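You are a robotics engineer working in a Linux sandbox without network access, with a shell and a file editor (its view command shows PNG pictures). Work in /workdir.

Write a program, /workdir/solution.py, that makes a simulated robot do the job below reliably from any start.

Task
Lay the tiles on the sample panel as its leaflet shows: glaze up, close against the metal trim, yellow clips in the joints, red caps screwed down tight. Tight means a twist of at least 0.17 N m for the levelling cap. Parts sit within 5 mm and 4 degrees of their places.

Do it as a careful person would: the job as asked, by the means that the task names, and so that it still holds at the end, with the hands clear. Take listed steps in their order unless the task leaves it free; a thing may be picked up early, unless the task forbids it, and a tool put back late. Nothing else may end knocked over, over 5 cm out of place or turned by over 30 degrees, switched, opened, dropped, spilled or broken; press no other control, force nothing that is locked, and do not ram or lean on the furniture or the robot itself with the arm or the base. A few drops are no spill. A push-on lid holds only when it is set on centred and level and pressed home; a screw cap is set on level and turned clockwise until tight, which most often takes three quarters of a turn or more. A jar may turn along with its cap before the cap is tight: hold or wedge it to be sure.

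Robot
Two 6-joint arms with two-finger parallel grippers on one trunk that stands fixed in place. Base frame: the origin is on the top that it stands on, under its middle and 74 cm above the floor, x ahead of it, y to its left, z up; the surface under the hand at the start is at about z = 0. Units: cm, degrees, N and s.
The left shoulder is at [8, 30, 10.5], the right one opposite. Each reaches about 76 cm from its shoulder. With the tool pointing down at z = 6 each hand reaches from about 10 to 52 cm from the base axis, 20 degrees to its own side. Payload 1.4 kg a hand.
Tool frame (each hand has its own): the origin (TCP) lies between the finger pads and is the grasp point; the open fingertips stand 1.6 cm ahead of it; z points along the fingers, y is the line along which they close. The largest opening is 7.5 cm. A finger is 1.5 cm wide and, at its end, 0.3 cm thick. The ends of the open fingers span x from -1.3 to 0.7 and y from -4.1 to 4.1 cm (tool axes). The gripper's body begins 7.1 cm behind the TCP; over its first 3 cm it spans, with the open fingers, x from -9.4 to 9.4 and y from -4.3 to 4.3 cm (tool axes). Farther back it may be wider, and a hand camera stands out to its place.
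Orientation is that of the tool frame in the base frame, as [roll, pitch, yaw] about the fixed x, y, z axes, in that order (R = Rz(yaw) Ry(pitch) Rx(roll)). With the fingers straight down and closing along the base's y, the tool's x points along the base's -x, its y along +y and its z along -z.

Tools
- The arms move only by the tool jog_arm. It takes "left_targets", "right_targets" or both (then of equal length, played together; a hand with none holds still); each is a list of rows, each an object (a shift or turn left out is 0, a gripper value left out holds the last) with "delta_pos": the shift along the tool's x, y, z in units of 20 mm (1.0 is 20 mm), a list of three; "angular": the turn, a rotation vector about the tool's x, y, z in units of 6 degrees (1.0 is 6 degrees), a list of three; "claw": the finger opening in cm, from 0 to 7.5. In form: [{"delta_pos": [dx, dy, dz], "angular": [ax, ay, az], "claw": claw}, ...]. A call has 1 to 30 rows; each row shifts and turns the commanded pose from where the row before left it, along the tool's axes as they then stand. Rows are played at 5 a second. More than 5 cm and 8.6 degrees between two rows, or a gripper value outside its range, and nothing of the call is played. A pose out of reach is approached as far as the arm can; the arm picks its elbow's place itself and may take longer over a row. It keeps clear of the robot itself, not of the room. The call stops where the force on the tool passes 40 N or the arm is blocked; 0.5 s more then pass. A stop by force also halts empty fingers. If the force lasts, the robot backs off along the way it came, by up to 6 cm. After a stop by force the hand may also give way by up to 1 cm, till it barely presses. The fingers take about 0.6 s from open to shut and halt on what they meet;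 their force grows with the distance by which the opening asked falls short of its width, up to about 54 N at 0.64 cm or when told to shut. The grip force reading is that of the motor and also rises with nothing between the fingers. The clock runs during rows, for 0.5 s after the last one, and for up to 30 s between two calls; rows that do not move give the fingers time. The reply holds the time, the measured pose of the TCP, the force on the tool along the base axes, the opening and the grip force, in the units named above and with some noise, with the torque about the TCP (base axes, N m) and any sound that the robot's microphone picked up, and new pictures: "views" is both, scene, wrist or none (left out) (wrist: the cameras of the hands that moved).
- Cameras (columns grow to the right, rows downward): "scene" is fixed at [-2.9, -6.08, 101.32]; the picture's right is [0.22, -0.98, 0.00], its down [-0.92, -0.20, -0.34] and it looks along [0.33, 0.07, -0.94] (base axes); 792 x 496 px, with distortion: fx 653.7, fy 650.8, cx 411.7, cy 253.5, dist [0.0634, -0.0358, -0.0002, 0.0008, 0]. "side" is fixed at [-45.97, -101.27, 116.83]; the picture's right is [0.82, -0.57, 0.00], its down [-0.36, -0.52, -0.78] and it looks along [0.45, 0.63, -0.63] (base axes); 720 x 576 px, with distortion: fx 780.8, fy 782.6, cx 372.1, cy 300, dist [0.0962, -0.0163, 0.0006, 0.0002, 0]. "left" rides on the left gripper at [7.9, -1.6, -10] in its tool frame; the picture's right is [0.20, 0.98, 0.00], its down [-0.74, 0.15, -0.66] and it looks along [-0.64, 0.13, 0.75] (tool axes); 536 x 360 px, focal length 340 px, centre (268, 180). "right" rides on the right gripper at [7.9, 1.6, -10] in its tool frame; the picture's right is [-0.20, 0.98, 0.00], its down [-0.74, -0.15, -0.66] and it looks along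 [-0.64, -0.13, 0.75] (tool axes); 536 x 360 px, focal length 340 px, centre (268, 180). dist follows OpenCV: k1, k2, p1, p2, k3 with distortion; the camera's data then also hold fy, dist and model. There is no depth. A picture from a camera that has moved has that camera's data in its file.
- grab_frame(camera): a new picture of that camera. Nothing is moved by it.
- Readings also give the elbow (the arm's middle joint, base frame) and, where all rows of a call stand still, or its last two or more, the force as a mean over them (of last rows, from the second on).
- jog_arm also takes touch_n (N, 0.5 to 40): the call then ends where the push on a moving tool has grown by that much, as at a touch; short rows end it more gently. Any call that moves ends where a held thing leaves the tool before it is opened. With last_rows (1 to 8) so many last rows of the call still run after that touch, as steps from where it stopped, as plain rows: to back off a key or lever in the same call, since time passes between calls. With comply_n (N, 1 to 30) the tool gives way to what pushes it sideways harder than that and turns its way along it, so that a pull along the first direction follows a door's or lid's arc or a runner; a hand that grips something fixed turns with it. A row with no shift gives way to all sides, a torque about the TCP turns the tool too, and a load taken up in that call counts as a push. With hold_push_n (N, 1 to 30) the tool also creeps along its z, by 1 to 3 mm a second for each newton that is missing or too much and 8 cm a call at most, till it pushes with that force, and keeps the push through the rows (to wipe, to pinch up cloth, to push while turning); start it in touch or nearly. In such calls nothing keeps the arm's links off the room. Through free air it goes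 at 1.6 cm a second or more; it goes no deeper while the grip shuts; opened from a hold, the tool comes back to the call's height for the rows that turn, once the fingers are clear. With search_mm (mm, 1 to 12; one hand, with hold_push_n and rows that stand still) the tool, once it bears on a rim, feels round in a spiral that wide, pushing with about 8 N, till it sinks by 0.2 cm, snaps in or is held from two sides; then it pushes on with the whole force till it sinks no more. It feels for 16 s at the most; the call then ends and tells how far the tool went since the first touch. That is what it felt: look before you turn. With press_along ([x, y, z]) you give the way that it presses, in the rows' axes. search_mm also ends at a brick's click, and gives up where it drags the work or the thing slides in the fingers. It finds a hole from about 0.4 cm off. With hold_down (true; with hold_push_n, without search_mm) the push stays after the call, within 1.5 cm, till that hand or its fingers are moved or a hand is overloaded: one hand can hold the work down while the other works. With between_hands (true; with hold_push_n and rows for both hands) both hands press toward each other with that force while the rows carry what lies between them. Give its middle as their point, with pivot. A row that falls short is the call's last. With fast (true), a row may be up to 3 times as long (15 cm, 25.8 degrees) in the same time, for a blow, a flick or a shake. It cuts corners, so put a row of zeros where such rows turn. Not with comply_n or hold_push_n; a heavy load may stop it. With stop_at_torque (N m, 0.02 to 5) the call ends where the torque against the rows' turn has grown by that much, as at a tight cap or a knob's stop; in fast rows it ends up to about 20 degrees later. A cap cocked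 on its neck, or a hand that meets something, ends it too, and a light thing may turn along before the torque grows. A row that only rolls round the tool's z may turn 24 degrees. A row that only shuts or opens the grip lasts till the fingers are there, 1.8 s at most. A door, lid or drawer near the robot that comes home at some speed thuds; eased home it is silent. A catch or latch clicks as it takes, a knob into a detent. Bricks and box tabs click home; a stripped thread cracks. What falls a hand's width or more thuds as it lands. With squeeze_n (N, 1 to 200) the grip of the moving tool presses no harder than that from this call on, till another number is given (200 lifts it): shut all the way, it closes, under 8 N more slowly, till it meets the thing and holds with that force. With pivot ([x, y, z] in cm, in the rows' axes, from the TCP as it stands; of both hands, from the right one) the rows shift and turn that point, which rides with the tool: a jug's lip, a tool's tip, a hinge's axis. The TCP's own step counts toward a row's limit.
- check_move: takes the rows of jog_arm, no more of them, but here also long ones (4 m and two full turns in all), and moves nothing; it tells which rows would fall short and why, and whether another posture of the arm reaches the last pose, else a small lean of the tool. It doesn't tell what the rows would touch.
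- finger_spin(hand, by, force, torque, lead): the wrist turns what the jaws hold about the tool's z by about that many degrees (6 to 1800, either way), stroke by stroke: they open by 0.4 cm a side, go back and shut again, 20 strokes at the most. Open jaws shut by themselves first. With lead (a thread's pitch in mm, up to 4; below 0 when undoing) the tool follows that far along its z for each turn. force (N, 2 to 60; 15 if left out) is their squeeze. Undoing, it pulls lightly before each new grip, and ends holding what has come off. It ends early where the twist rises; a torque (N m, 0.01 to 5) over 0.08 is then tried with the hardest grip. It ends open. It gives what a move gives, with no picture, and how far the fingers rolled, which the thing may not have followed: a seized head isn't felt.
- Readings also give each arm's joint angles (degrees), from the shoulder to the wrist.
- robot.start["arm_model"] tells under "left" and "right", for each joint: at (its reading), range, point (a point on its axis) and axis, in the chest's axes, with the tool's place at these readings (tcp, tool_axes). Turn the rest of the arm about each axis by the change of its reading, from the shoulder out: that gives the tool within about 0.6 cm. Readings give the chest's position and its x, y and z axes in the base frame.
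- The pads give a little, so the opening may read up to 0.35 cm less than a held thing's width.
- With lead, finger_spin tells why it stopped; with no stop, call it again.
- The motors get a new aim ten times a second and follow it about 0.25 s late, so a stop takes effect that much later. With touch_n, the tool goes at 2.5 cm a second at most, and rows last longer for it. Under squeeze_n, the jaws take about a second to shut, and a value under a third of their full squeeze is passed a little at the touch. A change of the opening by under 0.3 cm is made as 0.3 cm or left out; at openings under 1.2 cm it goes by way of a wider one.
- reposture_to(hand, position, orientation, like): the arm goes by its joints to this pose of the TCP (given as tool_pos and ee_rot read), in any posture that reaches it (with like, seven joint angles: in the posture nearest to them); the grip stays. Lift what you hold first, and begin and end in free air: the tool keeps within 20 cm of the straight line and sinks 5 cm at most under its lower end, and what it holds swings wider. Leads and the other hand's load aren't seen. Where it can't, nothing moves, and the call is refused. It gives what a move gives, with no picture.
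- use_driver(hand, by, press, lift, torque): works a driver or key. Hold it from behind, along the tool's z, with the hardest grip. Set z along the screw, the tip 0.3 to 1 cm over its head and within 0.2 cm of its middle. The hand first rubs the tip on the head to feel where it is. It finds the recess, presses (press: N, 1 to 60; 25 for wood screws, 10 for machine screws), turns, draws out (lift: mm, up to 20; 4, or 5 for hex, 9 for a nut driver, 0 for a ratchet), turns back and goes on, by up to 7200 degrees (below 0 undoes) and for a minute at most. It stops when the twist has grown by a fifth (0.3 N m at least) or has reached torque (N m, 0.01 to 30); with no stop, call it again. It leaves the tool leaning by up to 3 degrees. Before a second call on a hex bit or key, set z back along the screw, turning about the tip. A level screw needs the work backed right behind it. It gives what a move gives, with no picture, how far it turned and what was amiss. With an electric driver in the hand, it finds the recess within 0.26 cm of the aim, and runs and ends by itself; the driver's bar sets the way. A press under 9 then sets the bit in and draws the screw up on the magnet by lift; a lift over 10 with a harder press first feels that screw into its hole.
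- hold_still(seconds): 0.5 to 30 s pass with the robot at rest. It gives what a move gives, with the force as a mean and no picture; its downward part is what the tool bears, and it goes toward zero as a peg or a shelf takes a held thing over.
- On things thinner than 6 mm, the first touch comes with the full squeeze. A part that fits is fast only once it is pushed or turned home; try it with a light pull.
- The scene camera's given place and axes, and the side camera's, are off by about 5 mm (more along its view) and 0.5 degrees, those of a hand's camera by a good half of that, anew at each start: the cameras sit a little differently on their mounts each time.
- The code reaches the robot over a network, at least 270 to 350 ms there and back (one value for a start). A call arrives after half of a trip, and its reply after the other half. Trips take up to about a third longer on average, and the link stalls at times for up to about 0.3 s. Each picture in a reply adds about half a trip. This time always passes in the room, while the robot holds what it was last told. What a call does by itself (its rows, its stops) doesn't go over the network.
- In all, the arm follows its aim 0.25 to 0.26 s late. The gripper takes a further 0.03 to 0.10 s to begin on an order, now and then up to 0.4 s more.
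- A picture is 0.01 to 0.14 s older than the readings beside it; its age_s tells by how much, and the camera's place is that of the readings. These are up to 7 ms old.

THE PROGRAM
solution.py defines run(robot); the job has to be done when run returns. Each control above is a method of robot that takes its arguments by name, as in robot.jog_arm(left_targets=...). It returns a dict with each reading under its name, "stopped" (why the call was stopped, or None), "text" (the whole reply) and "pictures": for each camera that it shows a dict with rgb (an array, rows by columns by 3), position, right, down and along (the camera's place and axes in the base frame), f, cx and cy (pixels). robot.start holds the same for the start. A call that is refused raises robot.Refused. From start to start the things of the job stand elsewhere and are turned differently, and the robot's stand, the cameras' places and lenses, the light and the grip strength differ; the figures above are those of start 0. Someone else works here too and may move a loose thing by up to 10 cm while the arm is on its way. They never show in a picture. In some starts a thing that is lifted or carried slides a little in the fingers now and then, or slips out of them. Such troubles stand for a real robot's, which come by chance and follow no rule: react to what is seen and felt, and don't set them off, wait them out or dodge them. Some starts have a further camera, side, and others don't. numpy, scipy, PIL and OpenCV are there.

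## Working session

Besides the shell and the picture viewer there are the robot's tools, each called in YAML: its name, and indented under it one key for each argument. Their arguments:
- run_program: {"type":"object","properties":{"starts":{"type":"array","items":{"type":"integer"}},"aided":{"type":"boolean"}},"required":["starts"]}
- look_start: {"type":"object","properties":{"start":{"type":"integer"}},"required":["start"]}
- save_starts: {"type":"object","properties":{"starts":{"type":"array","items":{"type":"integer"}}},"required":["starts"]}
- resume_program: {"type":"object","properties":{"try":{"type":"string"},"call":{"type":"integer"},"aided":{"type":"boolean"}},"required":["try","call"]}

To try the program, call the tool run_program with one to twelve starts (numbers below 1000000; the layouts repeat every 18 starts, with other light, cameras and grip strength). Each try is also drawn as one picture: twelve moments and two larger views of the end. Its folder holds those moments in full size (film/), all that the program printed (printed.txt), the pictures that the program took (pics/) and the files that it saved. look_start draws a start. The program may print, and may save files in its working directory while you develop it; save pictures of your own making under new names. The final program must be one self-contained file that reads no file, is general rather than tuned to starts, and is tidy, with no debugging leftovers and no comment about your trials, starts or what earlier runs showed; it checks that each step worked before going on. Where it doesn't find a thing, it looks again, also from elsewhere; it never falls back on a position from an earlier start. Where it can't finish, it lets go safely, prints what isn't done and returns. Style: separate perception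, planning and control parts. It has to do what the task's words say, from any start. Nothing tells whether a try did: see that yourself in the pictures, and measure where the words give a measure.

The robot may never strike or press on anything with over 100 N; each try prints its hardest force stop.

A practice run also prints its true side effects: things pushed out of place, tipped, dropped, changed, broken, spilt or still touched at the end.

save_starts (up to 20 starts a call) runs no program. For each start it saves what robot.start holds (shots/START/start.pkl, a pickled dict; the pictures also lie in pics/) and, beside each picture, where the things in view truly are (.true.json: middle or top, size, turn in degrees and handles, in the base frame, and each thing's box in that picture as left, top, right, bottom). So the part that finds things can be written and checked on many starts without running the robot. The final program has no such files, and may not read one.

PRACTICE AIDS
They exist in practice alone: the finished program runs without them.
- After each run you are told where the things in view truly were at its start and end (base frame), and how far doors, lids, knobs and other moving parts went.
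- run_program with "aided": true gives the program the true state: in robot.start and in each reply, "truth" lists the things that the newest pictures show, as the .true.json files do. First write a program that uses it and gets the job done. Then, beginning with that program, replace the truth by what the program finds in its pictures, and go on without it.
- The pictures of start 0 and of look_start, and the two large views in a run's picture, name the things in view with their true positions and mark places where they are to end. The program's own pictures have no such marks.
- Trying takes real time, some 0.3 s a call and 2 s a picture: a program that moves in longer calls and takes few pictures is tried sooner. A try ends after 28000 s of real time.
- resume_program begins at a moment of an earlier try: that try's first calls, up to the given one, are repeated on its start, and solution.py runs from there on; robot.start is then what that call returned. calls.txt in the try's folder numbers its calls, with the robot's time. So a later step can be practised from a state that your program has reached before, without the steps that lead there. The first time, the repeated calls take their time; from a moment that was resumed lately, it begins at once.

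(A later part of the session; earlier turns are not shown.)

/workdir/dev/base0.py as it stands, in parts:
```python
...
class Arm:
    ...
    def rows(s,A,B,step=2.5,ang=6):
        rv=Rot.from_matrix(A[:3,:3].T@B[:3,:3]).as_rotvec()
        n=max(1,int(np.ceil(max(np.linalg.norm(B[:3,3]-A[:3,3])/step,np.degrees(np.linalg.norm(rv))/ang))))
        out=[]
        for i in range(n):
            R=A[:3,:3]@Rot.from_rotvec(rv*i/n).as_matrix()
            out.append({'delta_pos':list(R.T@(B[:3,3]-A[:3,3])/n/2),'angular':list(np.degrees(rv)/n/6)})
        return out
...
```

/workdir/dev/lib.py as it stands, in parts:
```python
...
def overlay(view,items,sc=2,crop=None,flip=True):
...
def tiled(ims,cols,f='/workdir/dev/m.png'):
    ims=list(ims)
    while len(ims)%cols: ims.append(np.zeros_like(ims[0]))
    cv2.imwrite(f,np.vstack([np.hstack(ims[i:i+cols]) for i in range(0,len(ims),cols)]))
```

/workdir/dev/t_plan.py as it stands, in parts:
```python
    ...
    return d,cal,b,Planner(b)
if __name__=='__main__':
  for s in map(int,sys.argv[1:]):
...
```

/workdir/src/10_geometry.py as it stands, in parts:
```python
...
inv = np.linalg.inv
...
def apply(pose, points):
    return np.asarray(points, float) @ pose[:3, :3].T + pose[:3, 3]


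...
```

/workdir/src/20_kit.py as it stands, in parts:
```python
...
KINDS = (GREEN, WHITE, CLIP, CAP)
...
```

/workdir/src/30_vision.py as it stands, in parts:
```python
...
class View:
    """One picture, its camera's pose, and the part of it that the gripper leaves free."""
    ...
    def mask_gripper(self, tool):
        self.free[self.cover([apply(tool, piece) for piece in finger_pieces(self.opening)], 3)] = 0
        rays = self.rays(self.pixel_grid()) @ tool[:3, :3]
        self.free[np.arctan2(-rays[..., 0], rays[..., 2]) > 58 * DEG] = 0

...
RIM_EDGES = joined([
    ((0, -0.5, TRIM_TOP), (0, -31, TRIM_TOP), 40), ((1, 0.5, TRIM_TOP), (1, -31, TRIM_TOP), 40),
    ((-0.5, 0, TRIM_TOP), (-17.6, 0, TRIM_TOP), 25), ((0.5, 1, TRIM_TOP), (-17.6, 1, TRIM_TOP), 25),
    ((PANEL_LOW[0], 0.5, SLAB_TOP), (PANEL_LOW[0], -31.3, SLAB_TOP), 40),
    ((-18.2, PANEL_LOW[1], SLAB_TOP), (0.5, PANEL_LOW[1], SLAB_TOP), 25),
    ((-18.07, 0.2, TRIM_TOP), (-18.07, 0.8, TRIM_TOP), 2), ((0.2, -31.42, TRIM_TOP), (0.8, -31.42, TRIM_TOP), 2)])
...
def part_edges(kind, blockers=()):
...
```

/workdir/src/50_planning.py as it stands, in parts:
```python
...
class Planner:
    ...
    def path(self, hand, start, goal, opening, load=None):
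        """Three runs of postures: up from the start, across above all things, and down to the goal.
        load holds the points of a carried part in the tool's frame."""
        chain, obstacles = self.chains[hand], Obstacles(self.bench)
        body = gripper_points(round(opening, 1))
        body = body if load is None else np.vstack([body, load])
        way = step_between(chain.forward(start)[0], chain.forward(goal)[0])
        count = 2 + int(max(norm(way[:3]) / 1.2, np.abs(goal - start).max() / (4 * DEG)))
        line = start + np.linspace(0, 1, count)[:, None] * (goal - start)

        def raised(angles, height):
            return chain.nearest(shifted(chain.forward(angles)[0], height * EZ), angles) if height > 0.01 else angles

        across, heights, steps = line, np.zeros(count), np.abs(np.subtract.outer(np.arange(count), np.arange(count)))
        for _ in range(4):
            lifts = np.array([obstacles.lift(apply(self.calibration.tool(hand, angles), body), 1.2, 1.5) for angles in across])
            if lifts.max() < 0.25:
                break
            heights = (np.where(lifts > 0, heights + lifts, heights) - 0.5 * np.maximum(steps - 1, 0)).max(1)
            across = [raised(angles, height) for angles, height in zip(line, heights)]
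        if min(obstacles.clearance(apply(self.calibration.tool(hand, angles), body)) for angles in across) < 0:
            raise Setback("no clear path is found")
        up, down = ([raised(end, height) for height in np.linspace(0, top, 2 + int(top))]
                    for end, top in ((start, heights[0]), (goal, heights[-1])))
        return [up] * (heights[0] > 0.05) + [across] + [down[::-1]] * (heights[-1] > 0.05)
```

```bash
cd /workdir && cat src/70_job.py dev/hook.py dev/x1.py dev/build.py dev/lib.py
```

```text
# ======================================================================================
# The job
# ======================================================================================

class Job:
    """Works through the leaflet, checking each step and trying it again after a setback."""

    ATTEMPTS = 7

    def __init__(self, robot):
        self.link = Link(robot)
        self.bench = Bench(Calibration(robot.start))
        self.planner, self.eyes = Planner(self.bench), Eyes(self.link, self.bench)
        self.arms = {hand: Arm(self.link, hand, self.planner) for hand in HANDS}
        self.slots = leaflet()

    # ---- Looking ----

    def use(self, hand):
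        """That hand's arm, with the other one out of its way."""
        for other in HANDS:
            if other != hand:
                self.arms[other].park()
        return self.arms[hand]

    def scan(self, panel_too=False):
        """Looks over the whole bench with both arms aside."""
        for arm in self.arms.values():
            arm.park()
        view = self.eyes.scene(self.link.picture("scene"), self.arms.values())
        if panel_too:
            self.eyes.find_panel(view)
        self.eyes.find_loose_parts(view)

    def prepare(self):
        """Finds the kit, and learns how each arm and its camera stand to the panel."""
        start = self.link.robot.start["pictures"]
        self.eyes.find_panel(self.eyes.scene(start["scene"], self.arms.values()))
        self.bench.board = self.bench.panel
        for hand, arm in self.arms.items():
            self.eyes.learn_mount(arm, start[hand])
        self.scan(panel_too=True)
        self.bench.board = self.bench.panel
        for hand in ("right", "left"):
            self.calibrate(self.use(hand))

    def calibrate(self, arm):
        side, seen = SIDE[arm.hand], 0
        stations = [(-11, 5, -10, 15), (-9, 2, -70, 15), (-12, 8, 30, 0), (-13, 0, -35, 30), (-8, 9, 0, 15)]
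        for x, y, heading, lean in stations:
            target = apply(self.bench.panel, (x, PANEL_MIDDLE[1] + side * y, RIB_TOP))
            options = self.planner.viewpoints(arm.hand, target, side * heading * DEG, lean * DEG, 9.0)
            if options:
                arm.go_to(options[0][1], claw=WIDEST if seen == 0 else 4.0 / seen)
                seen += self.eyes.look(arm, learn_mount=True).shows_panel
            if seen == 3:
                return
        if seen == 0:
            raise Setback(f"the {arm.hand} hand does not see the panel")

    def inspect(self, part):
        """Looks at a part from near by, if need be from several sides, until its pose is measured."""
        options = sorted(((cost + 0.04 * norm(part.middle - arm.chain.base), arm.hand, tool) for arm in self.arms.values()
                          for cost, tool in self.planner.viewpoints(arm.hand, part.middle)), key=lambda option: option[0])
        for _ in range(3):
            if not options:
                break
            _, hand, tool = options[0]
            arm = self.use(hand)
            arm.go_to(tool, claw=WIDEST)
            view = self.eyes.look(arm)
            self.eyes.detect(view)
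            if part.sure or self.eyes.measure(view, part, 1.5) if part.kind.shape == "tile" else part.sure:
                return
            options = [option for option in options if norm(step_between(tool, option[2])[3:]) > 40 * DEG]
        self.bench.parts.remove(part)

    # ---- Fetching a part ----

    def fetch(self, slot):
        """Takes a part for the slot into a hand that can lay it."""
        while slot.kind.shape != "tile":
            unsure = [part for part in self.bench.loose(slot.kind) if not part.sure]
            if not unsure:
                break
            self.inspect(unsure[0])
        if not self.bench.loose(slot.kind):
            raise Setback(f"no loose {slot.kind.name} is found")
        waiting = [other for other in self.slots if other.kind is slot.kind and other.part is None and other is not slot]
        part, hand, grip, relative = self.planner.choose([slot] + waiting)
        if hand is None:
            raise Setback("no route")
        arm = self.use(hand)
        self.take(arm, part, grip, relative)
        return arm

    def take(self, arm, part, grip, relative):
        hover = backed(part.pose @ relative, Planner.HOVER)
        arm.go_to(hover, claw=grip.opening)
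        for _ in range(3):
            view = self.eyes.look(arm)
            if not self.eyes.measure(view, part, 0.6 if part.sure else 1.8):
                part.sure = False
                raise Setback(f"the {part.kind.name} is not where it was")
            tool = part.pose @ relative
            hover = backed(tool, Planner.HOVER)
            if norm(step_between(arm.tool, hover)[:3]) < 1.5:
                break
            arm.go_to(hover)
        arm.glide(hover, backed(tool, 1.2))
        arm.correct()
        arm.glide(tool, speed=0.6)
        arm.settle(tool, 0.12, tries=1)
        arm.grip(0.0)
        if not grip.width - 0.5 < arm.opening < grip.width + 0.4:
            part.sure = False
            arm.grip(grip.opening)
            raise Setback(f"the fingers miss the {part.kind.name}")
        arm.load, arm.in_hand, part.held = part, inv(grip.pose), True
        arm.glide(shifted(tool, 1.5 * EZ), speed=0.6)

    def release(self, arm, slot, opening):
        part = arm.load
        part.pose, part.held, part.slot = arm.tool @ arm.in_hand, False, slot
        arm.load = None
        if slot is not None:
            slot.part = part
        arm.grip(opening)

    def bring(self, arm, slot, offset):
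        """Carries the held part to an offset from where it is to be set down, and measures there
        how it is held. Gives the pose to set it down in, in the panel's frame."""
        for _ in range(3):
            stems = [part for part in self.bench.parts if slot.kind is CAP and part.kind is CLIP]
            option = self.planner.lay(arm.hand, slot, inv(arm.in_hand), arm.opening, Obstacles(self.bench, stems))
            if option is None:
                raise Setback(f"the {slot.kind.name} cannot be laid as it is held")
            local = inv(self.bench.panel) @ option[1]
            arm.go_to(self.holding(arm, shifted(local, offset)))
            view = self.eyes.look(arm)
            off = step_between(self.bench.panel @ shifted(local, offset), arm.load.pose)
            if norm(off[:3]) < 0.8 and norm(off[3:]) < 6 * DEG:
                return local, view
        raise Setback(f"the {slot.kind.name} does not come to its place")

    def holding(self, arm, local):
        """The tool's pose that gives the held part this pose in the panel's frame."""
        return self.bench.panel @ local @ inv(arm.in_hand)

    def error_of(self, slot):
        """How far the slot's part is off its place, in the panel's frame: shift, turn and tilt."""
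        local = inv(self.bench.panel) @ slot.part.pose
        return local[:3, 3] - slot.pose[:3, 3], (yaw_of(local) + np.pi / 2) % np.pi - np.pi / 2, tilt_of(local)

    # ---- Tiles ----

    def lay_tile(self, arm, slot):
        """Sets the tile down a finger's room short of its place, coming in from its free end."""
        local, _ = self.bring(arm, slot, np.array([0, -0.5, 1.5]))
        arm.correct()
        arm.glide(self.holding(arm, shifted(local, (0, -0.5, 0.35))), self.holding(arm, shifted(local, (0, 0, 0.3))), speed=0.5)
        arm.settle(self.holding(arm, shifted(local, (0, 0, 0.3))))
        arm.glide(self.holding(arm, shifted(local, (0, 0, -0.15))), speed=0.3, wait=1)
        arm.relax()
        self.release(arm, slot, TILE[0] + 0.7)
        slot.part.pose = flat_pose(np.r_[slot.part.pose[:2, 3], RIB_TOP], yaw_of(slot.part.pose))
        arm.glide(shifted(arm.tool, 1.8 * EZ), speed=0.6)
        self.push(arm, slot, 0)

    def push(self, arm, slot, axis):
        """Pushes a tile towards the far trim (axis 0) or the left trim (axis 1) with shut fingers."""
        part, direction = slot.part, self.bench.panel[:3, axis]
        travel = 0.05 - self.error_of(slot)[0][axis]
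        option = self.planner.pusher(arm.hand, part.pose[:3, 3] - direction * TILE[axis] / 2, direction, travel, part, arm.tool)
        if option is None:
            raise Setback("the tile cannot be reached for a push")
        touching = option[1]
        ready = shifted(touching, -0.7 * direction)
        arm.go_to(shifted(ready, 1.5 * EZ), claw=0.0)
        arm.correct()
        arm.glide(ready, speed=0.5)
        arm.correct()
        short = arm.advance(shifted(touching, travel * direction), direction, 1.2)
        part.pose = shifted(part.pose, (travel - short) * direction)
        away = shifted(arm.tool, -0.5 * direction)
        arm.glide(away, shifted(away, 3.0 * EZ), claw=None)

    def check_tile(self, arm, slot):
        view = self.eyes.look(arm)
        self.eyes.measure(view, slot.part, 0.6)

    # ---- Clips ----

    def lay_clip(self, arm, slot):
        """Sets the clip down in its lane and slides its foot under the tile."""
        local, _ = self.bring(arm, slot, np.array([0, 0, 1.6]))
        local = local @ make_pose(turn=local[:3, :3].T @ rotation(1.0 * DEG * EY) @ local[:3, :3])
        arm.correct()
        arm.glide(self.holding(arm, shifted(local, 0.55 * EZ)), speed=0.5)
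        self.eyes.look(arm)
        arm.settle(self.holding(arm, shifted(local, 0.55 * EZ)), 0.06)
        arm.glide(self.holding(arm, shifted(local, -0.15 * EZ)), speed=0.3, wait=1)
        self.eyes.look(arm)
        home = make_pose(slot.pose[:3, 3] - 0.15 * EZ, local[:3, :3])
        arm.advance(self.holding(arm, home), self.bench.panel[:3, 0], 0.9)
        arm.relax()
        self.release(arm, slot, 1.8)
        arm.glide(shifted(arm.tool, 3.2 * EZ), speed=0.8)

    def check_clip(self, arm, slot):
        view = self.eyes.look(arm)
        self.eyes.measure(view, slot.part, 0.45)

    # ---- The whole ----

    def fill(self, slot):
        arm = self.fetch(slot)
        if slot.kind.shape == "tile":
            self.lay_tile(arm, slot)
            self.check_tile(arm, slot)
        elif slot.kind is CLIP:
            self.lay_clip(arm, slot)
            self.check_clip(arm, slot)


# ---- dev hook ----
import pickle,os,time,traceback,sys,types,base64,zlib
np.set_printoptions(precision=2,suppress=True,linewidth=220)
SHOTS=[];JOB=[None];CALLS=[0];TRACE=[]
def T_():return JOB[0].link.readings.get('time',0)
def P_(*a):print('[%d %.0f]'%(CALLS[0],T_()),*a,flush=True)
def sdeg(s):return np.r_[s[:3],s[3:]/DEG]
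def truth_local(reply,kind,guess):
    th=reply.get('truth') or []
    if isinstance(th,dict):th=th.get('things',[])
    pn=[t for t in th if 'panel' in t['name']]
    if pn:JOB[0].tp=flat_pose((*pn[0]['centre'][:2],0),(pn[0]['yaw']+90)*DEG)@make_pose((8.7,15.3,0))
    c=[t for t in th if kind.name.split()[0] in t['name']]
    if not c or not hasattr(JOB[0],'tp'):return ''
    L=[apply(inv(JOB[0].tp),t['centre']) for t in c];g=apply(inv(JOB[0].bench.panel)@guess,(0,0,kind.corners[:,2].max()/2))
    i=int(np.argmin([norm(l-g) for l in L]));return 'est-true %s true %s yaw %.0f tilt %d'%(g-L[i],L[i],c[i]['yaw'],c[i]['tilt'])
_call=Link.call
def call(self,control,**k):
    CALLS[0]+=1;r=_call(self,control,**k)
    if r.get('stopped'):P_('STOP',r['stopped'])
    TRACE.append((CALLS[0],control,k,{a:b for a,b in r.items() if a not in('pictures',)}))
    if r.get('pictures'):self.last=r
    return r
Link.call=call
_look=Eyes.look
def look(self,arm,**k):
    before=arm.tool;ih=arm.in_hand.copy();rec=dict(hand=arm.hand,before=before,in_hand0=ih,load=arm.load and arm.load.kind.name,panel0=self.bench.panel,parts=[(p.kind.name,p.pose.copy(),p.sure,p.slot is not None,p.held) for p in self.bench.parts])
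    try:v=_look(self,arm,**k)
    finally:
        rec.update(call=CALLS[0],reply=self.link.last,opening=arm.opening,mount=self.mounts.get(arm.hand),tool=arm.tool,panel=self.bench.panel,in_hand=arm.in_hand,angles=arm.angles,reading=arm.reading);SHOTS.append(rec)
    f=getattr(v,'panel_fit',None);o='look#%d %s'%(len(SHOTS)-1,arm.hand[0])
    if f:o+=' panel %d/%d %s corr %s'%(f.agreed,f.looked,'' if v.shows_panel else 'REJ',sdeg(step_between(inv(rec['panel0'])@before,inv(self.bench.panel)@arm.tool)))
    if arm.load is not None:o+=' | held %d/%d d %s %s'%(v.load_fit.agreed,v.load_fit.looked,sdeg(step_between(ih,arm.in_hand)),truth_local(self.link.last,arm.load.kind,arm.load.pose))
    P_(o);return v
Eyes.look=look
_measure=Eyes.measure
def measure(self,view,part,*a,**k):
    b=part.pose;ok=_measure(self,view,part,*a,**k);f=view.part_fit
    P_('  measure',part.kind.name,ok,'%d/%d'%(f.agreed,f.looked),'d',sdeg(step_between(b,f.pose)),truth_local(self.link.last,part.kind,f.pose),('ERR %s %.1f %.1f'%((lambda e:(e[0],e[1]/DEG,e[2]/DEG))(JOB[0].error_of(part.slot))) if part.slot else ''));return ok
Eyes.measure=measure
_note=Bench.note
def note(self,kind,pose,sure):
    if sure:P_('  detect',kind.name,pose[:3,3],'tilt %.0f'%(tilt_of(pose)/DEG),truth_local(JOB[0].link.last,kind,pose))
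    return _note(self,kind,pose,sure)
Bench.note=note
_adv=Arm.advance
def advance(self,tool,d,lead,*a,**k):
    r=_adv(self,tool,d,lead,*a,**k);P_('  advance short %.2f'%r,'lag',sdeg(step_between(self.reading,self.command)),'F',self.link.readings[self.hand+'_ft_force']);return r
Arm.advance=advance
_relax=Arm.relax
def relax(self,*a,**k):
    P_('  relax lag',sdeg(step_between(self.reading,self.command)),'F',self.link.readings[self.hand+'_ft_force'],'load at',(inv(JOB[0].bench.panel)@self.tool@self.in_hand)[:3,3]);return _relax(self,*a,**k)
Arm.relax=relax
def state_of(job):
    b=job.bench;c=b.calibration
    return dict(calls=CALLS[0],state=c.state,cov=c.covariance,seen=c.last_seen_from,board=b.board,mounts=job.eyes.mounts,
      parts=[(KINDS.index(p.kind),{k:v for k,v in vars(p).items() if k not in('kind','slot')},job.slots.index(p.slot) if p.slot else None) for p in b.parts],
      slots=[{k:v for k,v in vars(s).items() if k not in('kind','part','pose')} for s in job.slots],
      arms={h:(a.command,a.trim,b.parts.index(a.load) if a.load else None,a.in_hand) for h,a in job.arms.items()},
      start={k:job.link.robot.start[k] for k in('arm_model','chest position','chest axes')} if not hasattr(job,'start0') else job.start0)
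def restore(job,d):
    b=job.bench;c=b.calibration;CALLS[0]=d['calls'];job.start0=d['start']
    c.state,c.covariance,c.last_seen_from,b.board,job.eyes.mounts=d['state'],d['cov'],d['seen'],d['board'],d['mounts']
    for s,v in zip(job.slots,d['slots']):vars(s).update(v)
    for k,v,s in d['parts']:
        p=Part(KINDS[k],v['pose']);vars(p).update(v);b.parts.append(p)
        if s is not None:p.slot=job.slots[s];p.slot.part=p
    for h,(cm,tr,l,ih) in d['arms'].items():
        a=job.arms[h];a.command,a.trim,a.in_hand=cm,tr,ih;a.load=None if l is None else b.parts[l]
def checkpoint(name):
    P_('== checkpoint',name);pickle.dump(state_of(JOB[0]),open('ck_%03d.pkl'%CALLS[0],'wb'))
def make_job(robot):
    d=pickle.loads(zlib.decompress(base64.b64decode(RESUME))) if RESUME else None
    if d:
        for k,v in d['start'].items():robot.start[k]=v
    job=JOB[0]=Job(robot);job.link.last=robot.start
    if d:restore(job,d)
    return job
def dump():
    pickle.dump(SHOTS,open('shots.pkl','wb'));pickle.dump(TRACE,open('trace.pkl','wb'))
def run(robot):
    job=make_job(robot)
    try:
        job.prepare();checkpoint('prepared')
        P_([(p.kind.name,p.pose[:3,3]) for p in job.bench.parts]);P_({k:v for k,v in job.link.last.items() if k not in('pictures','truth','text')}.keys())
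        for slot in job.slots[:4]:
            job.fill(slot);checkpoint(str(slot))
        arm=job.arms['left']
        arm.go_to(tool_pose(np.array([24,30,9.]),60*DEG))
        for tip,hd,ln in (((18,32,3),90,0),((18,32,3),45,0),((16,30,3),90,0),((14,30,3),90,0),((18,30,3),0,0),((21,30,3),0,0),((18,30,3),0,-24),((12,30,3),90,0)):
            T=tool_pose(np.array(tip,float),hd*DEG,ln*DEG);st=step_between(np.eye(4),inv(arm.command)@T)
            r=robot.check_move(left_targets=[{'delta_pos':(st[:3]/2).tolist(),'angular':(st[3:]/6/DEG).tolist()}])
            q=arm.chain.inverse(T);P_(tip,hd,ln,None if q is None else q/DEG,'%.1f'%Obstacles(job.bench,job.bench.parts).clearance(apply(T,gripper_points(3.0))),r['text'][:260],[k for k in r if k!='text'] if hd==45 else '')
    except Exception:traceback.print_exc(file=sys.stdout)
    dump()
import sys,glob,base64,zlib
# build.py final | build.py script.py [checkpoint.pkl]
s=''.join(open(f).read() for f in sorted(glob.glob('/workdir/src/*.py'))).rstrip()+'\n'
if sys.argv[1]!='final':
    s+='\nRESUME=%r\n'%(base64.b64encode(zlib.compress(open(sys.argv[2],'rb').read())).decode() if len(sys.argv)>2 else None)
    s+=open('/workdir/dev/hook.py').read()+open(sys.argv[1]).read()
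compile(s,'s','exec');open('/workdir/solution.py','w').write(s)
import glob,pickle,json,os
for _f in sorted(glob.glob('/workdir/src/*.py')): exec(compile(open(_f).read(),_f,'exec'))
np.set_printoptions(precision=2,suppress=True,linewidth=200)
def pics(run):
    L=pickle.load(open(run+'/log.pkl','rb'))
    return L[0][2],[(h,c,r,r['pictures'][h]) for h,c,r in L if h!='start' and h in r.get('pictures',{})]
def overlay(view,items,sc=2,crop=None,flip=True):
    im=cv2.resize(np.clip(view.rgb[...,::-1],0,255).astype(np.uint8),None,fx=sc,fy=sc,interpolation=cv2.INTER_CUBIC)
    im[cv2.resize(view.free,None,fx=sc,fy=sc)<.5,0]+=40
    for edges,pose in items:
        for P,D,cue in edges(view,pose):
            for a in view.project(apply(pose,P)):
                if np.abs(a).max()<2000:cv2.circle(im,tuple(((a*sc-.5)*16).astype(int)),12,(255,255,0),-1,cv2.LINE_AA,4)
    if crop is not None:
        c=view.project(crop[0])*sc;im=cv2.getRectSubPix(im,(int(crop[1]*sc),int(crop[1]*sc)),(float(c[0]),float(c[1])))
    return np.ascontiguousarray(im[::-1,::-1]) if flip else im
def tiled(ims,cols,f='/workdir/dev/m.png'):
    ims=list(ims)
    while len(ims)%cols: ims.append(np.zeros_like(ims[0]))
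    cv2.imwrite(f,np.vstack([np.hstack(ims[i:i+cols]) for i in range(0,len(ims),cols)]))
```

```bash
cd /workdir && python - <<'E'
s=open('src/50_planning.py').read()
s=s.replace("        return [up] * (heights[0] > 0.05) + [across] + [down[::-1]] * (heights[-1] > 0.05)","        return ([up] if heights[0] > 0.05 else []) + [across] + ([down[::-1]] if heights[-1] > 0.05 else [])")
open('src/50_planning.py','w').write(s)
E
python dev/build.py dev/x1.py; ls runs
```

```text
002_start1
003_start0
004_start0
005_start0
006_start0
```

run_program:
  starts: [0]
  aided: true

```text
start 0: the program ran to its end; ended at 128 s after 63 calls; force stops 0; side effects: none; picture: runs/007_start0/film.png
truly, at the start (base frame, cm): tile sample panel middle [38.5, 9.5, 2.7], turned -90.0 degrees; green brick tile middle [46.0, 37.0, 2.2], turned -90.0 degrees; white brick tile middle [46.0, -18.0, 2.2], turned -90.0 degrees; white brick tile middle [37.8, -18.0, 2.2], turned -90.0 degrees; green brick tile middle [37.8, 37.0, 2.2], turned -90.0 degrees; green brick tile middle [29.6, 37.0, 2.2], turned -90.0 degrees; white brick tile middle [29.6, -18.0, 2.2], turned -90.0 degrees; levelling clip middle [19.6, 35.0, 2.9], turned 61.0 degrees; levelling clip middle [23.0, 27.5, 2.9], turned -90.0 degrees; levelling clip middle [24.2, 22.5, 2.9], turned -28.0 degrees; levelling clip middle [17.9, 17.9, 2.5], turned 113.0 degrees; levelling cap middle [18.3, 5.3, 2.1], turned -112.0 degrees; levelling cap middle [18.7, -2.3, 2.2], turned -138.0 degrees; levelling cap middle [23.0, -8.5, 2.4], turned -90.0 degrees; levelling cap middle [11.9, -15.2, 1.5], turned 164.0 degrees; tile sample kit board middle [34.5, 9.5, 0.9], turned -90.0 degrees
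truly, at the end (base frame, cm): tile sample panel middle [38.5, 9.5, 2.7], turned -90.0 degrees; green brick tile middle [46.0, 37.0, 2.2], turned -90.0 degrees; white brick tile middle [44.1, 1.8, 3.9], turned -90.0 degrees; white brick tile middle [37.8, -18.0, 2.2], turned -90.0 degrees; green brick tile middle [37.8, 37.0, 2.2], turned -90.0 degrees; green brick tile middle [44.4, 17.2, 3.9], turned 90.0 degrees; white brick tile middle [29.6, -18.0, 2.2], turned -90.0 degrees; levelling clip middle [19.6, 35.0, 2.9], turned 61.0 degrees; levelling clip middle [23.0, 27.5, 2.9], turned -90.0 degrees; levelling clip middle [24.2, 22.5, 2.9], turned -28.0 degrees; levelling clip middle [17.9, 17.9, 2.5], turned 113.0 degrees; levelling cap middle [18.3, 5.3, 2.1], turned -112.0 degrees; levelling cap middle [18.7, -2.3, 2.2], turned -138.0 degrees; levelling cap middle [23.0, -8.5, 2.4], turned -90.0 degrees; levelling cap middle [11.9, -15.2, 1.5], turned 164.0 degrees; wax tin middle [23.0, 73.5, 1.0], turned -90.0 degrees
asure green tile True 76/92 d [ 0.12  0.32 -0.21 -0.07 -0.01  1.02] est-true [ 0.04  0.5  -0.23] true [-17.6  12.2   2.2] yaw -90 tilt 0 
[25 59] look#7 l panel 158/171  corr [0.04 0.09 0.03 0.23 0.36 0.13] | held 52/57 d [-0.11  0.04 -0.01 -0.57 -0.64  0.42] est-true [ 0.19 -0.32 -0.22] true [-4.  -7.8  5.4] yaw 90 tilt 1
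[30 66]   relax lag [ 0.17  0.5   0.2   0.88 -0.68  0.2 ] F [0.4, -0.7, 0.2] load at [-3.62 -7.71  3.75]
[37 78]   advance short -0.09 lag [ 0.56  0.12 -0.19  0.23 -0.85 -0.16] F [-1.3, 0.1, 0.9]
[39 80] look#8 l panel 324/328  corr [-0.03 -0.02 -0.    0.1  -0.02  0.05]
[39 80]   measure green tile True 52/57 d [-0.19 -0.15 -0.12  0.21  0.72  0.3 ] est-true [ 0.15 -0.4  -0.12] true [-2.8 -7.6  3.9] yaw 90 tilt 0 ERR [-0.05 -0.4  -0.12] 0.2 0.8
[39 80] == checkpoint green tile of row 1, left
[42 90] look#9 r
[42 90]   measure white tile True 98/98 d [-0.14  0.57 -0.12  0.26  0.04  0.55] est-true [ 0.04  0.15 -0.14] true [ -1.2 -42.8   2.2] yaw -90 tilt 0 
[48 102] look#10 r panel 161/201  corr [ 0.04 -0.13 -0.08 -0.13 -0.02 -0.22] | held 60/61 d [-0.14 -0.01 -0.08 -0.02 -0.12 -0.23] est-true [0.14 0.09 0.  ] true [ -4.  -23.6   5. ] yaw -90 tilt 1
[53 110]   relax lag [ 0.08  0.1   0.07  0.3  -0.4   0.05] F [0.7, 0.1, 0.8] load at [ -3.87 -22.81   3.52]
[60 122]   advance short 0.04 lag [ 0.57 -0.04 -0.31 -0.15 -0.56 -0.16] F [-1.9, 0.0, -0.5]
[62 124] look#11 r panel 284/319  corr [-0.02 -0.01  0.04 -0.09  0.09 -0.05]
[62 124]   measure white tile True 53/62 d [-0.2   0.2  -0.29 -0.02  0.07  0.33] est-true [ 0.31  0.36 -0.3 ] true [ -3.1 -23.    3.9] yaw -90 tilt 0 ERR [-0.19  0.26 -0.29] 0.3 0.1
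[62 124] == checkpoint white tile of row 1, right
Traceback (most recent call last):
  File "solution.py", line 1938, in run
    job.fill(slot);checkpoint(str(slot))
    ~~~~~~~~^^^^^^
  File "solution.py", line 1843, in fill
    arm = self.fetch(slot)
  File "solution.py", line 1712, in fetch
    self.inspect(unsure[0])
    ~~~~~~~~~~~~^^^^^^^^^^^
  File "solution.py", line 1696, in inspect
    arm.go_to(tool, claw=WIDEST)
    ~~~~~~~~~^^^^^^^^^^^^^^^^^^^
  File "solution.py", line 1619, in go_to
    self.travel(angles, claw)
    ~~~~~~~~~~~^^^^^^^^^^^^^^
  File "solution.py", line 1606, in travel
    runs = self.planner.path(self.hand, self.angles if start is None else start, goal, max(self.opening, claw or 0), load)
  File "solution.py", line 1457, in path
    raise Setback("no clear path is found")
<run_path>.Setback: no clear path is found
```

```bash
cd /workdir; head -30 runs/007_start0/printed.txt | cut -c1-400; ls runs/007_start0
```

```text
[5 14] look#0 r panel 665/684  corr [-0.03  1.76  0.29  1.94 -1.63  0.56]
[7 18] look#1 r panel 308/341  corr [ 0.02 -0.04  0.06  0.07 -0.33  0.05]
[9 23] look#2 r panel 544/556  corr [ 0.04 -0.09 -0.12 -0.13  0.13 -0.1 ]
[12 31] look#3 l panel 506/544  corr [ 0.73  0.94 -0.16  2.28  1.01 -1.05]
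[14 34] look#4 l panel 435/440  corr [-0.1  -0.14  0.04  0.11 -0.22 -0.16]
[16 39] look#5 l panel 417/424  corr [-0.1   0.08  0.01 -0.48  0.05 -0.02]
[16 39] == checkpoint prepared
[16 39] [('green tile', array([46.12, 37.88,  1.75])), ('green tile', array([37.88, 37.62,  1.75])), ('green tile', array([29.62, 37.62,  1.75])), ('white tile', array([ 46.62, -17.88,   1.75])), ('white tile', array([ 38.62, -17.88,   1.75])), ('clip', array([18.5 , 18.25,  0.  ])), ('clip', array([24.09, 22.67,  0.9 ])), ('clip', array([22.87, 27.67,  0.9 ])), ('clip', array([19.58, 35.49,  0.  
[16 39] dict_keys(['stopped', 'taken'])
[18 43] look#6 l
[18 43]   measure green tile True 76/92 d [ 0.12  0.32 -0.21 -0.07 -0.01  1.02] est-true [ 0.04  0.5  -0.23] true [-17.6  12.2   2.2] yaw -90 tilt 0 
[25 59] look#7 l panel 158/171  corr [0.04 0.09 0.03 0.23 0.36 0.13] | held 52/57 d [-0.11  0.04 -0.01 -0.57 -0.64  0.42] est-true [ 0.19 -0.32 -0.22] true [-4.  -7.8  5.4] yaw 90 tilt 1
[30 66]   relax lag [ 0.17  0.5   0.2   0.88 -0.68  0.2 ] F [0.4, -0.7, 0.2] load at [-3.62 -7.71  3.75]
[37 78]   advance short -0.09 lag [ 0.56  0.12 -0.19  0.23 -0.85 -0.16] F [-1.3, 0.1, 0.9]
[39 80] look#8 l panel 324/328  corr [-0.03 -0.02 -0.    0.1  -0.02  0.05]
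[39 80]   measure green tile True 52/57 d [-0.19 -0.15 -0.12  0.21  0.72  0.3 ] est-true [ 0.15 -0.4  -0.12] true [-2.8 -7.6  3.9] yaw 90 tilt 0 ERR [-0.05 -0.4  -0.12] 0.2 0.8
[39 80] == checkpoint green tile of row 1, left
[42 90] look#9 r
[42 90]   measure white tile True 98/98 d [-0.14  0.57 -0.12  0.26  0.04  0.55] est-true [ 0.04  0.15 -0.14] true [ -1.2 -42.8   2.2] yaw -90 tilt 0 
[48 102] look#10 r panel 161/201  corr [ 0.04 -0.13 -0.08 -0.13 -0.02 -0.22] | held 60/61 d [-0.14 -0.01 -0.08 -0.02 -0.12 -0.23] est-true [0.14 0.09 0.  ] true [ -4.  -23.6   5. ] yaw -90 tilt 1
[53 110]   relax lag [ 0.08  0.1   0.07  0.3  -0.4   0.05] F [0.7, 0.1, 0.8] load at [ -3.87 -22.81   3.52]
[60 122]   advance short 0.04 lag [ 0.57 -0.04 -0.31 -0.15 -0.56 -0.16] F [-1.9, 0.0, -0.5]
[62 124] look#11 r panel 284/319  corr [-0.02 -0.01  0.04 -0.09  0.09 -0.05]
[62 124]   measure white tile True 53/62 d [-0.2   0.2  -0.29 -0.02  0.07  0.33] est-true [ 0.31  0.36 -0.3 ] true [ -3.1 -23.    3.9] yaw -90 tilt 0 ERR [-0.19  0.26 -0.29] 0.3 0.1
[62 124] == checkpoint white tile of row 1, right
Traceback (most recent call last):
  File "solution.py", line 1938, in run
    job.fill(slot);checkpoint(str(slot))
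    ~~~~~~~~^^^^^^
  File "solution.py", line 1843, in fill
calls.txt
ck_016.pkl
ck_039.pkl
ck_062.pkl
film
film.png
pics
printed.txt
shots.pkl
solution.py
trace.pkl
```

View /workdir/runs/007_start0/film.png

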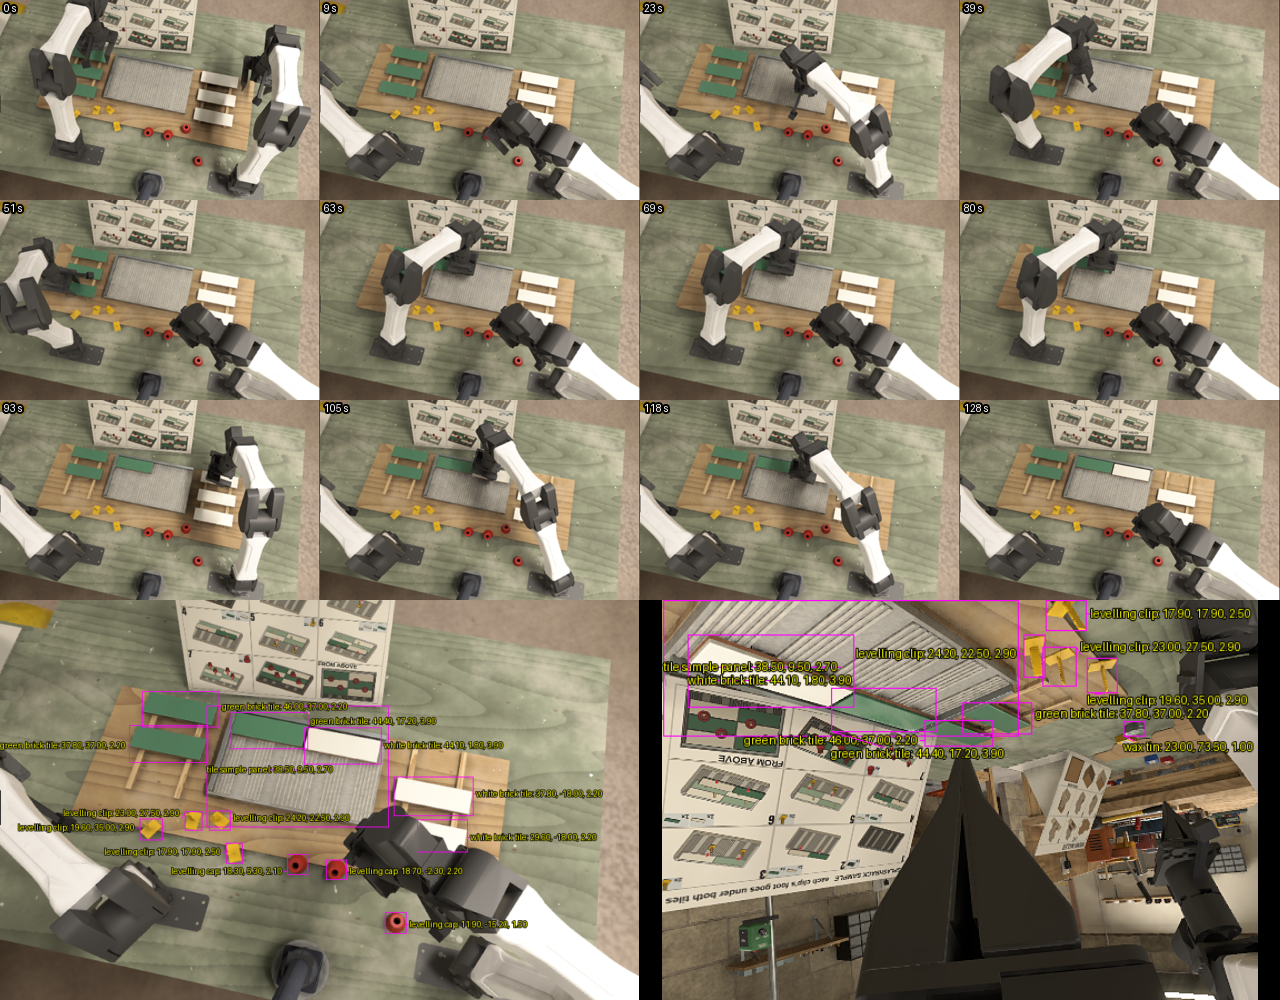

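```bash
cd /workdir && cat > dev/tr.py <<'E'
import pickle,sys,numpy as np
np.set_printoptions(precision=1,suppress=True,linewidth=220)
T=pickle.load(open(sys.argv[1]+'/trace.pkl','rb'));a,b=int(sys.argv[2]),int(sys.argv[3])
for n,c,k,r in T:
    if a<=n<=b:
        h=[x for x in('left','right') if x+'_targets' in k or k.get('hand')==x]
        if not h: print(n,c,k);continue
        h=h[0];rows=k.get(h+'_targets',[])
        print(n,c,h[0],len(rows),{x:y for x,y in k.items() if 'targets' not in x},rows and rows[0].get('claw',''),'t',r['time'],r[h+'_tool_pos'],r[h+'_ee_rot'],'q',r[h+'_joint angles'],'F',r[h+'_ft_force'],'T',r[h+'_torque'],'w',r[h+'_grip_width'],r[h+'_grasp_force'],r['stopped'] or '')
        if len(sys.argv)>4:print('   ',r['text'][:int(sys.argv[4])])
E
python dev/tr.py runs/007_start0 1 4 1500; python dev/tr.py runs/007_start0 62 64 1500; python - <<'E'
import pickle
s=pickle.load(open('/workdir/shots/0/start.pkl','rb'))
print(s['arm_model'])
E
```

```text
1 jog_arm l 14 {}  t 4.7 [17.33, 51.17, 22.31] [179.8, 37.7, -118.4] q [-61.8, -27.8, 0.0, 107.8, 62.3, 90.1, -0.1] F [0.3, 0.3, 0.4] T [0.02, 0.02, 0.02] w 7.5 0.1 
    time: 4.7
left_tool_pos: [17.33, 51.17, 22.31]
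left_ee_rot: [179.8, 37.7, -118.4]
left_ft_force: [0.3, 0.3, 0.4]
left_torque: [0.02, 0.02, 0.02]
left_grip_width: 7.5
left_grasp_force: 0.1
left_joint angles: [-61.8, -27.8, 0.0, 107.8, 62.3, 90.1, -0.1]
left_elbow: [1.1, 20.91, 33.9]
right_tool_pos: [39.52, -29.65, 12.17]
right_ee_rot: [179.8, -2.5, -180.0]
right_ft_force: [0.2, -0.1, -0.6]
right_torque: [-0.01, -0.02, 0.0]
right_grip_width: 7.5
right_grasp_force: 0.0
right_joint angles: [0.4, 26.6, 0.0, 72.9, 83.0, 89.8, 0.4]
right_elbow: [19.79, -29.89, 34.11]
left joints allow a turn about the tool's z of: [130.0, -130.0]
chest position: [-0.01, -0.01, 10.51]
chest axes: [[1.0, 0.0, 0.0], [0.0, 1.0, 0.0], [0.0, 0.0, 1.0]]
2 jog_arm r 14 {}  t 8.3 [17.28, -8.8, 22.33] [179.9, 37.8, -117.8] q [61.8, -27.8, 0.0, 107.8, 62.2, 89.6, -0.3] F [0.6, -0.3, 0.3] T [0.01, 0.05, 0.01] w 7.5 0.1 
    time: 8.3
left_tool_pos: [17.32, 51.17, 22.3]
left_ee_rot: [179.8, 37.7, -118.4]
left_ft_force: [0.3, 1.6, 1.3]
left_torque: [-0.02, -0.03, 0.01]
left_grip_width: 7.5
left_grasp_force: 0.0
left_joint angles: [-61.8, -27.8, 0.0, 107.8, 62.2, 90.0, -0.2]
left_elbow: [1.1, 20.91, 33.9]
right_tool_pos: [17.28, -8.8, 22.33]
right_ee_rot: [179.9, 37.8, -117.8]
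right_ft_force: [0.6, -0.3, 0.3]
right_torque: [0.01, 0.05, 0.01]
right_grip_width: 7.5
right_grasp_force: 0.1
right_joint angles: [61.8, -27.8, 0.0, 107.8, 62.2, 89.6, -0.3]
right_elbow: [1.1, -39.11, 33.91]
right joints allow a turn about the tool's z of: [130.0, -130.0]
chest position: [-0.01, -0.01, 10.51]
chest axes: [[1.0, 0.0, 0.0], [0.0, 1.0, 0.0], [0.0, 0.0, 1.0]]
3 grab_frame {'camera': 'scene'}
4 jog_arm r 11 {} 7.5 t 14.2 [32.68, 4.2, 11.95] [179.7, 15.1, -164.8] q [52.0, 34.1, 0.0, 60.5, 73.1, 98.7, 35.9] F [-0.8, -0.2, -0.8] T [0.0, -0.01, 0.04] w 7.5 0.1 
    time: 14.2
left_tool_pos: [17.32, 51.17, 22.3]
left_ee_rot: [179.8, 37.7, -118.4]
left_ft_force: [0.3, -0.1, 0.6]
left_torque: [-0.02, 0.01, 0.01]
left_grip_width: 7.5
left_grasp_force: 0.1
left_joint angles: [-61.8, -27.8, 0.0, 107.8, 62.2, 90.0, -0.2]
left_elbow: [1.1, 20.91, 33.9]
right_tool_pos: [32.68, 4.2, 11.95]
right_ee_rot: [179.7, 15.1, -164.8]
right_ft_force: [-0.8, -0.2, -0.8]
right_torque: [0.0, -0.01, 0.04]
right_grip_width: 7.5
right_grasp_force: 0.1
right_joint angles: [52.0, 34.1, 0.0, 60.5, 73.1, 98.7, 35.9]
right_elbow: [16.29, -16.8, 32.4]
right joints allow a turn about the tool's z of: [80.0, -160.0]
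chest position: [-0.01, -0.01, 10.51]
chest axes: [[1.0, 0.0, 0.0], [0.0, 1.0, 0.0], [0.0, 0.0, 1.0]]
62 grab_frame {'camera': 'right'}
63 jog_arm r 13 {}  t 128.2 [17.25, -8.8, 22.31] [179.5, 37.8, -118.1] q [61.5, -27.9, 0.0, 108.0, 62.1, 89.2, -0.3] F [0.4, -0.6, -0.3] T [-0.02, 0.0, -0.02] w 0.0 38.9 
    time: 128.2
left_tool_pos: [17.42, 51.18, 22.35]
left_ee_rot: [179.8, 37.9, -118.5]
left_ft_force: [0.0, 1.1, 0.5]
left_torque: [0.02, 0.0, -0.03]
left_grip_width: 0.0
left_grasp_force: 42.2
left_joint angles: [-61.6, -27.8, 0.0, 107.9, 62.0, 90.1, -0.1]
left_elbow: [1.09, 20.9, 33.79]
right_tool_pos: [17.25, -8.8, 22.31]
right_ee_rot: [179.5, 37.8, -118.1]
right_ft_force: [0.4, -0.6, -0.3]
right_torque: [-0.02, 0.0, -0.02]
right_grip_width: 0.0
right_grasp_force: 38.9
right_joint angles: [61.5, -27.9, 0.0, 108.0, 62.1, 89.2, -0.3]
right_elbow: [1.11, -39.09, 33.8]
right joints allow a turn about the tool's z of: [130.0, -130.0]
chest position: [-0.01, -0.01, 10.51]
chest axes: [[1.0, 0.0, 0.0], [0.0, 1.0, 0.0], [0.0, 0.0, 1.0]]
{'left': {'at': [0.35, 25.93, 0.0, 74.52, 80.75, 89.87, 0.42], 'range': [[-148.0, 173.0], [-88.0, 118.0], [0.0, 0.0], [2.0, 175.0], [-88.0, 88.0], [2.0, 178.0], [-118.0, 118.0]], 'point': [[6.0, 30.0, -4.09], [8.0, 29.99, 0.0], [8.0, 29.99, 0.0], [19.54, 29.91, 23.75], [44.72, 29.76, 25.2], [48.52, 29.74, 17.72], [44.49, 29.76, 14.28]], 'axis': [[0.0, 0.0, -1.0], [0.0061, 1.0, 0.0], [0.0, 0.0, 0.0], [0.0061, 1.0, 0.0], [0.0061, 1.0, 0.0], [0.9998, -0.0061, -0.021], [0.021, 0.0021, 0.9998]], 'slides': [False, False, False, False, False, False, False], 'tcp': [39.82, 29.72, 1.27], 'tool_axes': [[-0.9998, -0.0012, 0.021], [-0.0013, 1.0, -0.0021], [-0.021, -0.0021, -0.9998]]}, 'right': {'at': [0.37, 26.59, 0.0, 72.88, 82.99, 89.77, 0.4], 'range':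 [[-148.0, 173.0], [-88.0, 118.0], [0.0, 0.0], [2.0, 175.0], [-88.0, 88.0], [2.0, 178.0], [-118.0, 118.0]], 'point': [[6.0, -30.0, -4.09], [8.0, -29.98, 0.0], [8.0, -29.98, 0.0], [19.81, -29.91, 23.61], [44.97, -29.74, 25.5], [48.6, -29.72, 17.94], [44.5, -29.74, 14.58]], 'axis': [[0.0, 0.0, 1.0], [-0.0065, 1.0, 0.0], [0.0, 0.0, 0.0], [-0.0065, 1.0, 0.0], [-0.0065, 1.0, 0.0], [-0.9991, -0.0065, 0.0428], [-0.0428, 0.0037, -0.9991]], 'slides': [False, False, False, False, False, False, False], 'tcp': [39.54, -29.69, 1.68], 'tool_axes': [[-0.9991, 0.0005, 0.0428], [0.0007, 1.0, 0.0037], [-0.0428, 0.0037, -0.9991]]}}
```

```bash
cd /workdir && cat > dev/sh.py <<'E'
# sh.py run cols scale i j k...   (overlay of believed state; t = truth)
import sys
exec(open('/workdir/dev/lib.py').read())
KN={k.name:k for k in KINDS}
def shot(run,i,cache={}):
    if run not in cache:cache[run]=pickle.load(open(run+'/shots.pkl','rb'))
    s=cache[run][i];v=View(s['reply']['pictures'][s['hand']],s['opening']);v.pose=s['mount'];v.mask_gripper(np.eye(4));v.pose=s['tool']@s['mount'];return s,v
if __name__=='__main__' and sys.argv[0].endswith('sh.py'):
    run,cols,sc=sys.argv[1],int(sys.argv[2]),float(sys.argv[3]);ims=[]
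    for a in sys.argv[4:]:
        s,v=shot(run,int(a.rstrip('r')));items=[]
        if not a.endswith('r'):
            items=[(lambda v,p:[(*RIM_EDGES,'any')],s['panel']),(finger_edges,s['tool'])]
            for n,p,sure,laid,held in s.get('after',s['parts']):
                if held:p=s['tool']@s['in_hand']
                if (apply(inv(v.pose),p[:3,3])[2]>6) and (sure or held):items.append((part_edges(KN[n]),p))
        im=overlay(v,items,sc);cv2.putText(im,a,(5,20),0,.7,(0,0,255),2);ims.append(im)
    tiled(ims,cols)
E
python dev/sh.py runs/007_start0 2 1.7 6r 7r 8r 9r 10r 11r; python - <<'E'
import pickle
s=pickle.load(open('/workdir/runs/007_start0/shots.pkl','rb'))
r=s[8]['reply'];print({k:v for k,v in r.items() if k not in('pictures','truth')});print({k:v for k,v in r['pictures']['left'].items() if k!='rgb'});print(r['truth'][:3]);print(s[8]['reading'])
E
```

```text
{'stopped': None, 'text': 'taken', 'taken': ''}
{'position': array([39.  , 24.26, 17.81]), 'right': array([ 0.9721,  0.2345, -0.0015]), 'down': array([ 0.1729, -0.7126,  0.6799]), 'along': array([ 0.1584, -0.6612, -0.7333]), 'f': 339.8, 'cx': 268.0, 'cy': 180.0, 'age_s': 0.05}
[{'name': 'tile sample panel', 'centre': [38.5, 9.5, 2.7], 'size': [33.0, 20.0, 3.5], 'yaw': -90.0, 'tilt': 0, 'foot_top_z': [0.9, 4.4]}, {'name': 'green brick tile', 'centre': [46.0, 37.0, 2.2], 'size': [15.0, 5.0, 0.9], 'yaw': -90.0, 'tilt': 0, 'foot_top_z': [1.7, 2.6]}, {'name': 'white brick tile', 'centre': [46.0, -18.0, 2.2], 'size': [15.0, 5.0, 0.9], 'yaw': -90.0, 'tilt': 0, 'foot_top_z': [1.7, 2.6]}]
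[[-3.31388183e-02  9.99418590e-01  8.01882605e-03  4.09400000e+01]
 [ 9.98957048e-01  3.33735365e-02 -3.11612600e-02  1.61800000e+01]
 [-3.14107591e-02  6.97781547e-03 -9.99482203e-01  8.00000000e+00]
 [ 0.00000000e+00  0.00000000e+00  0.00000000e+00  1.00000000e+00]]
```

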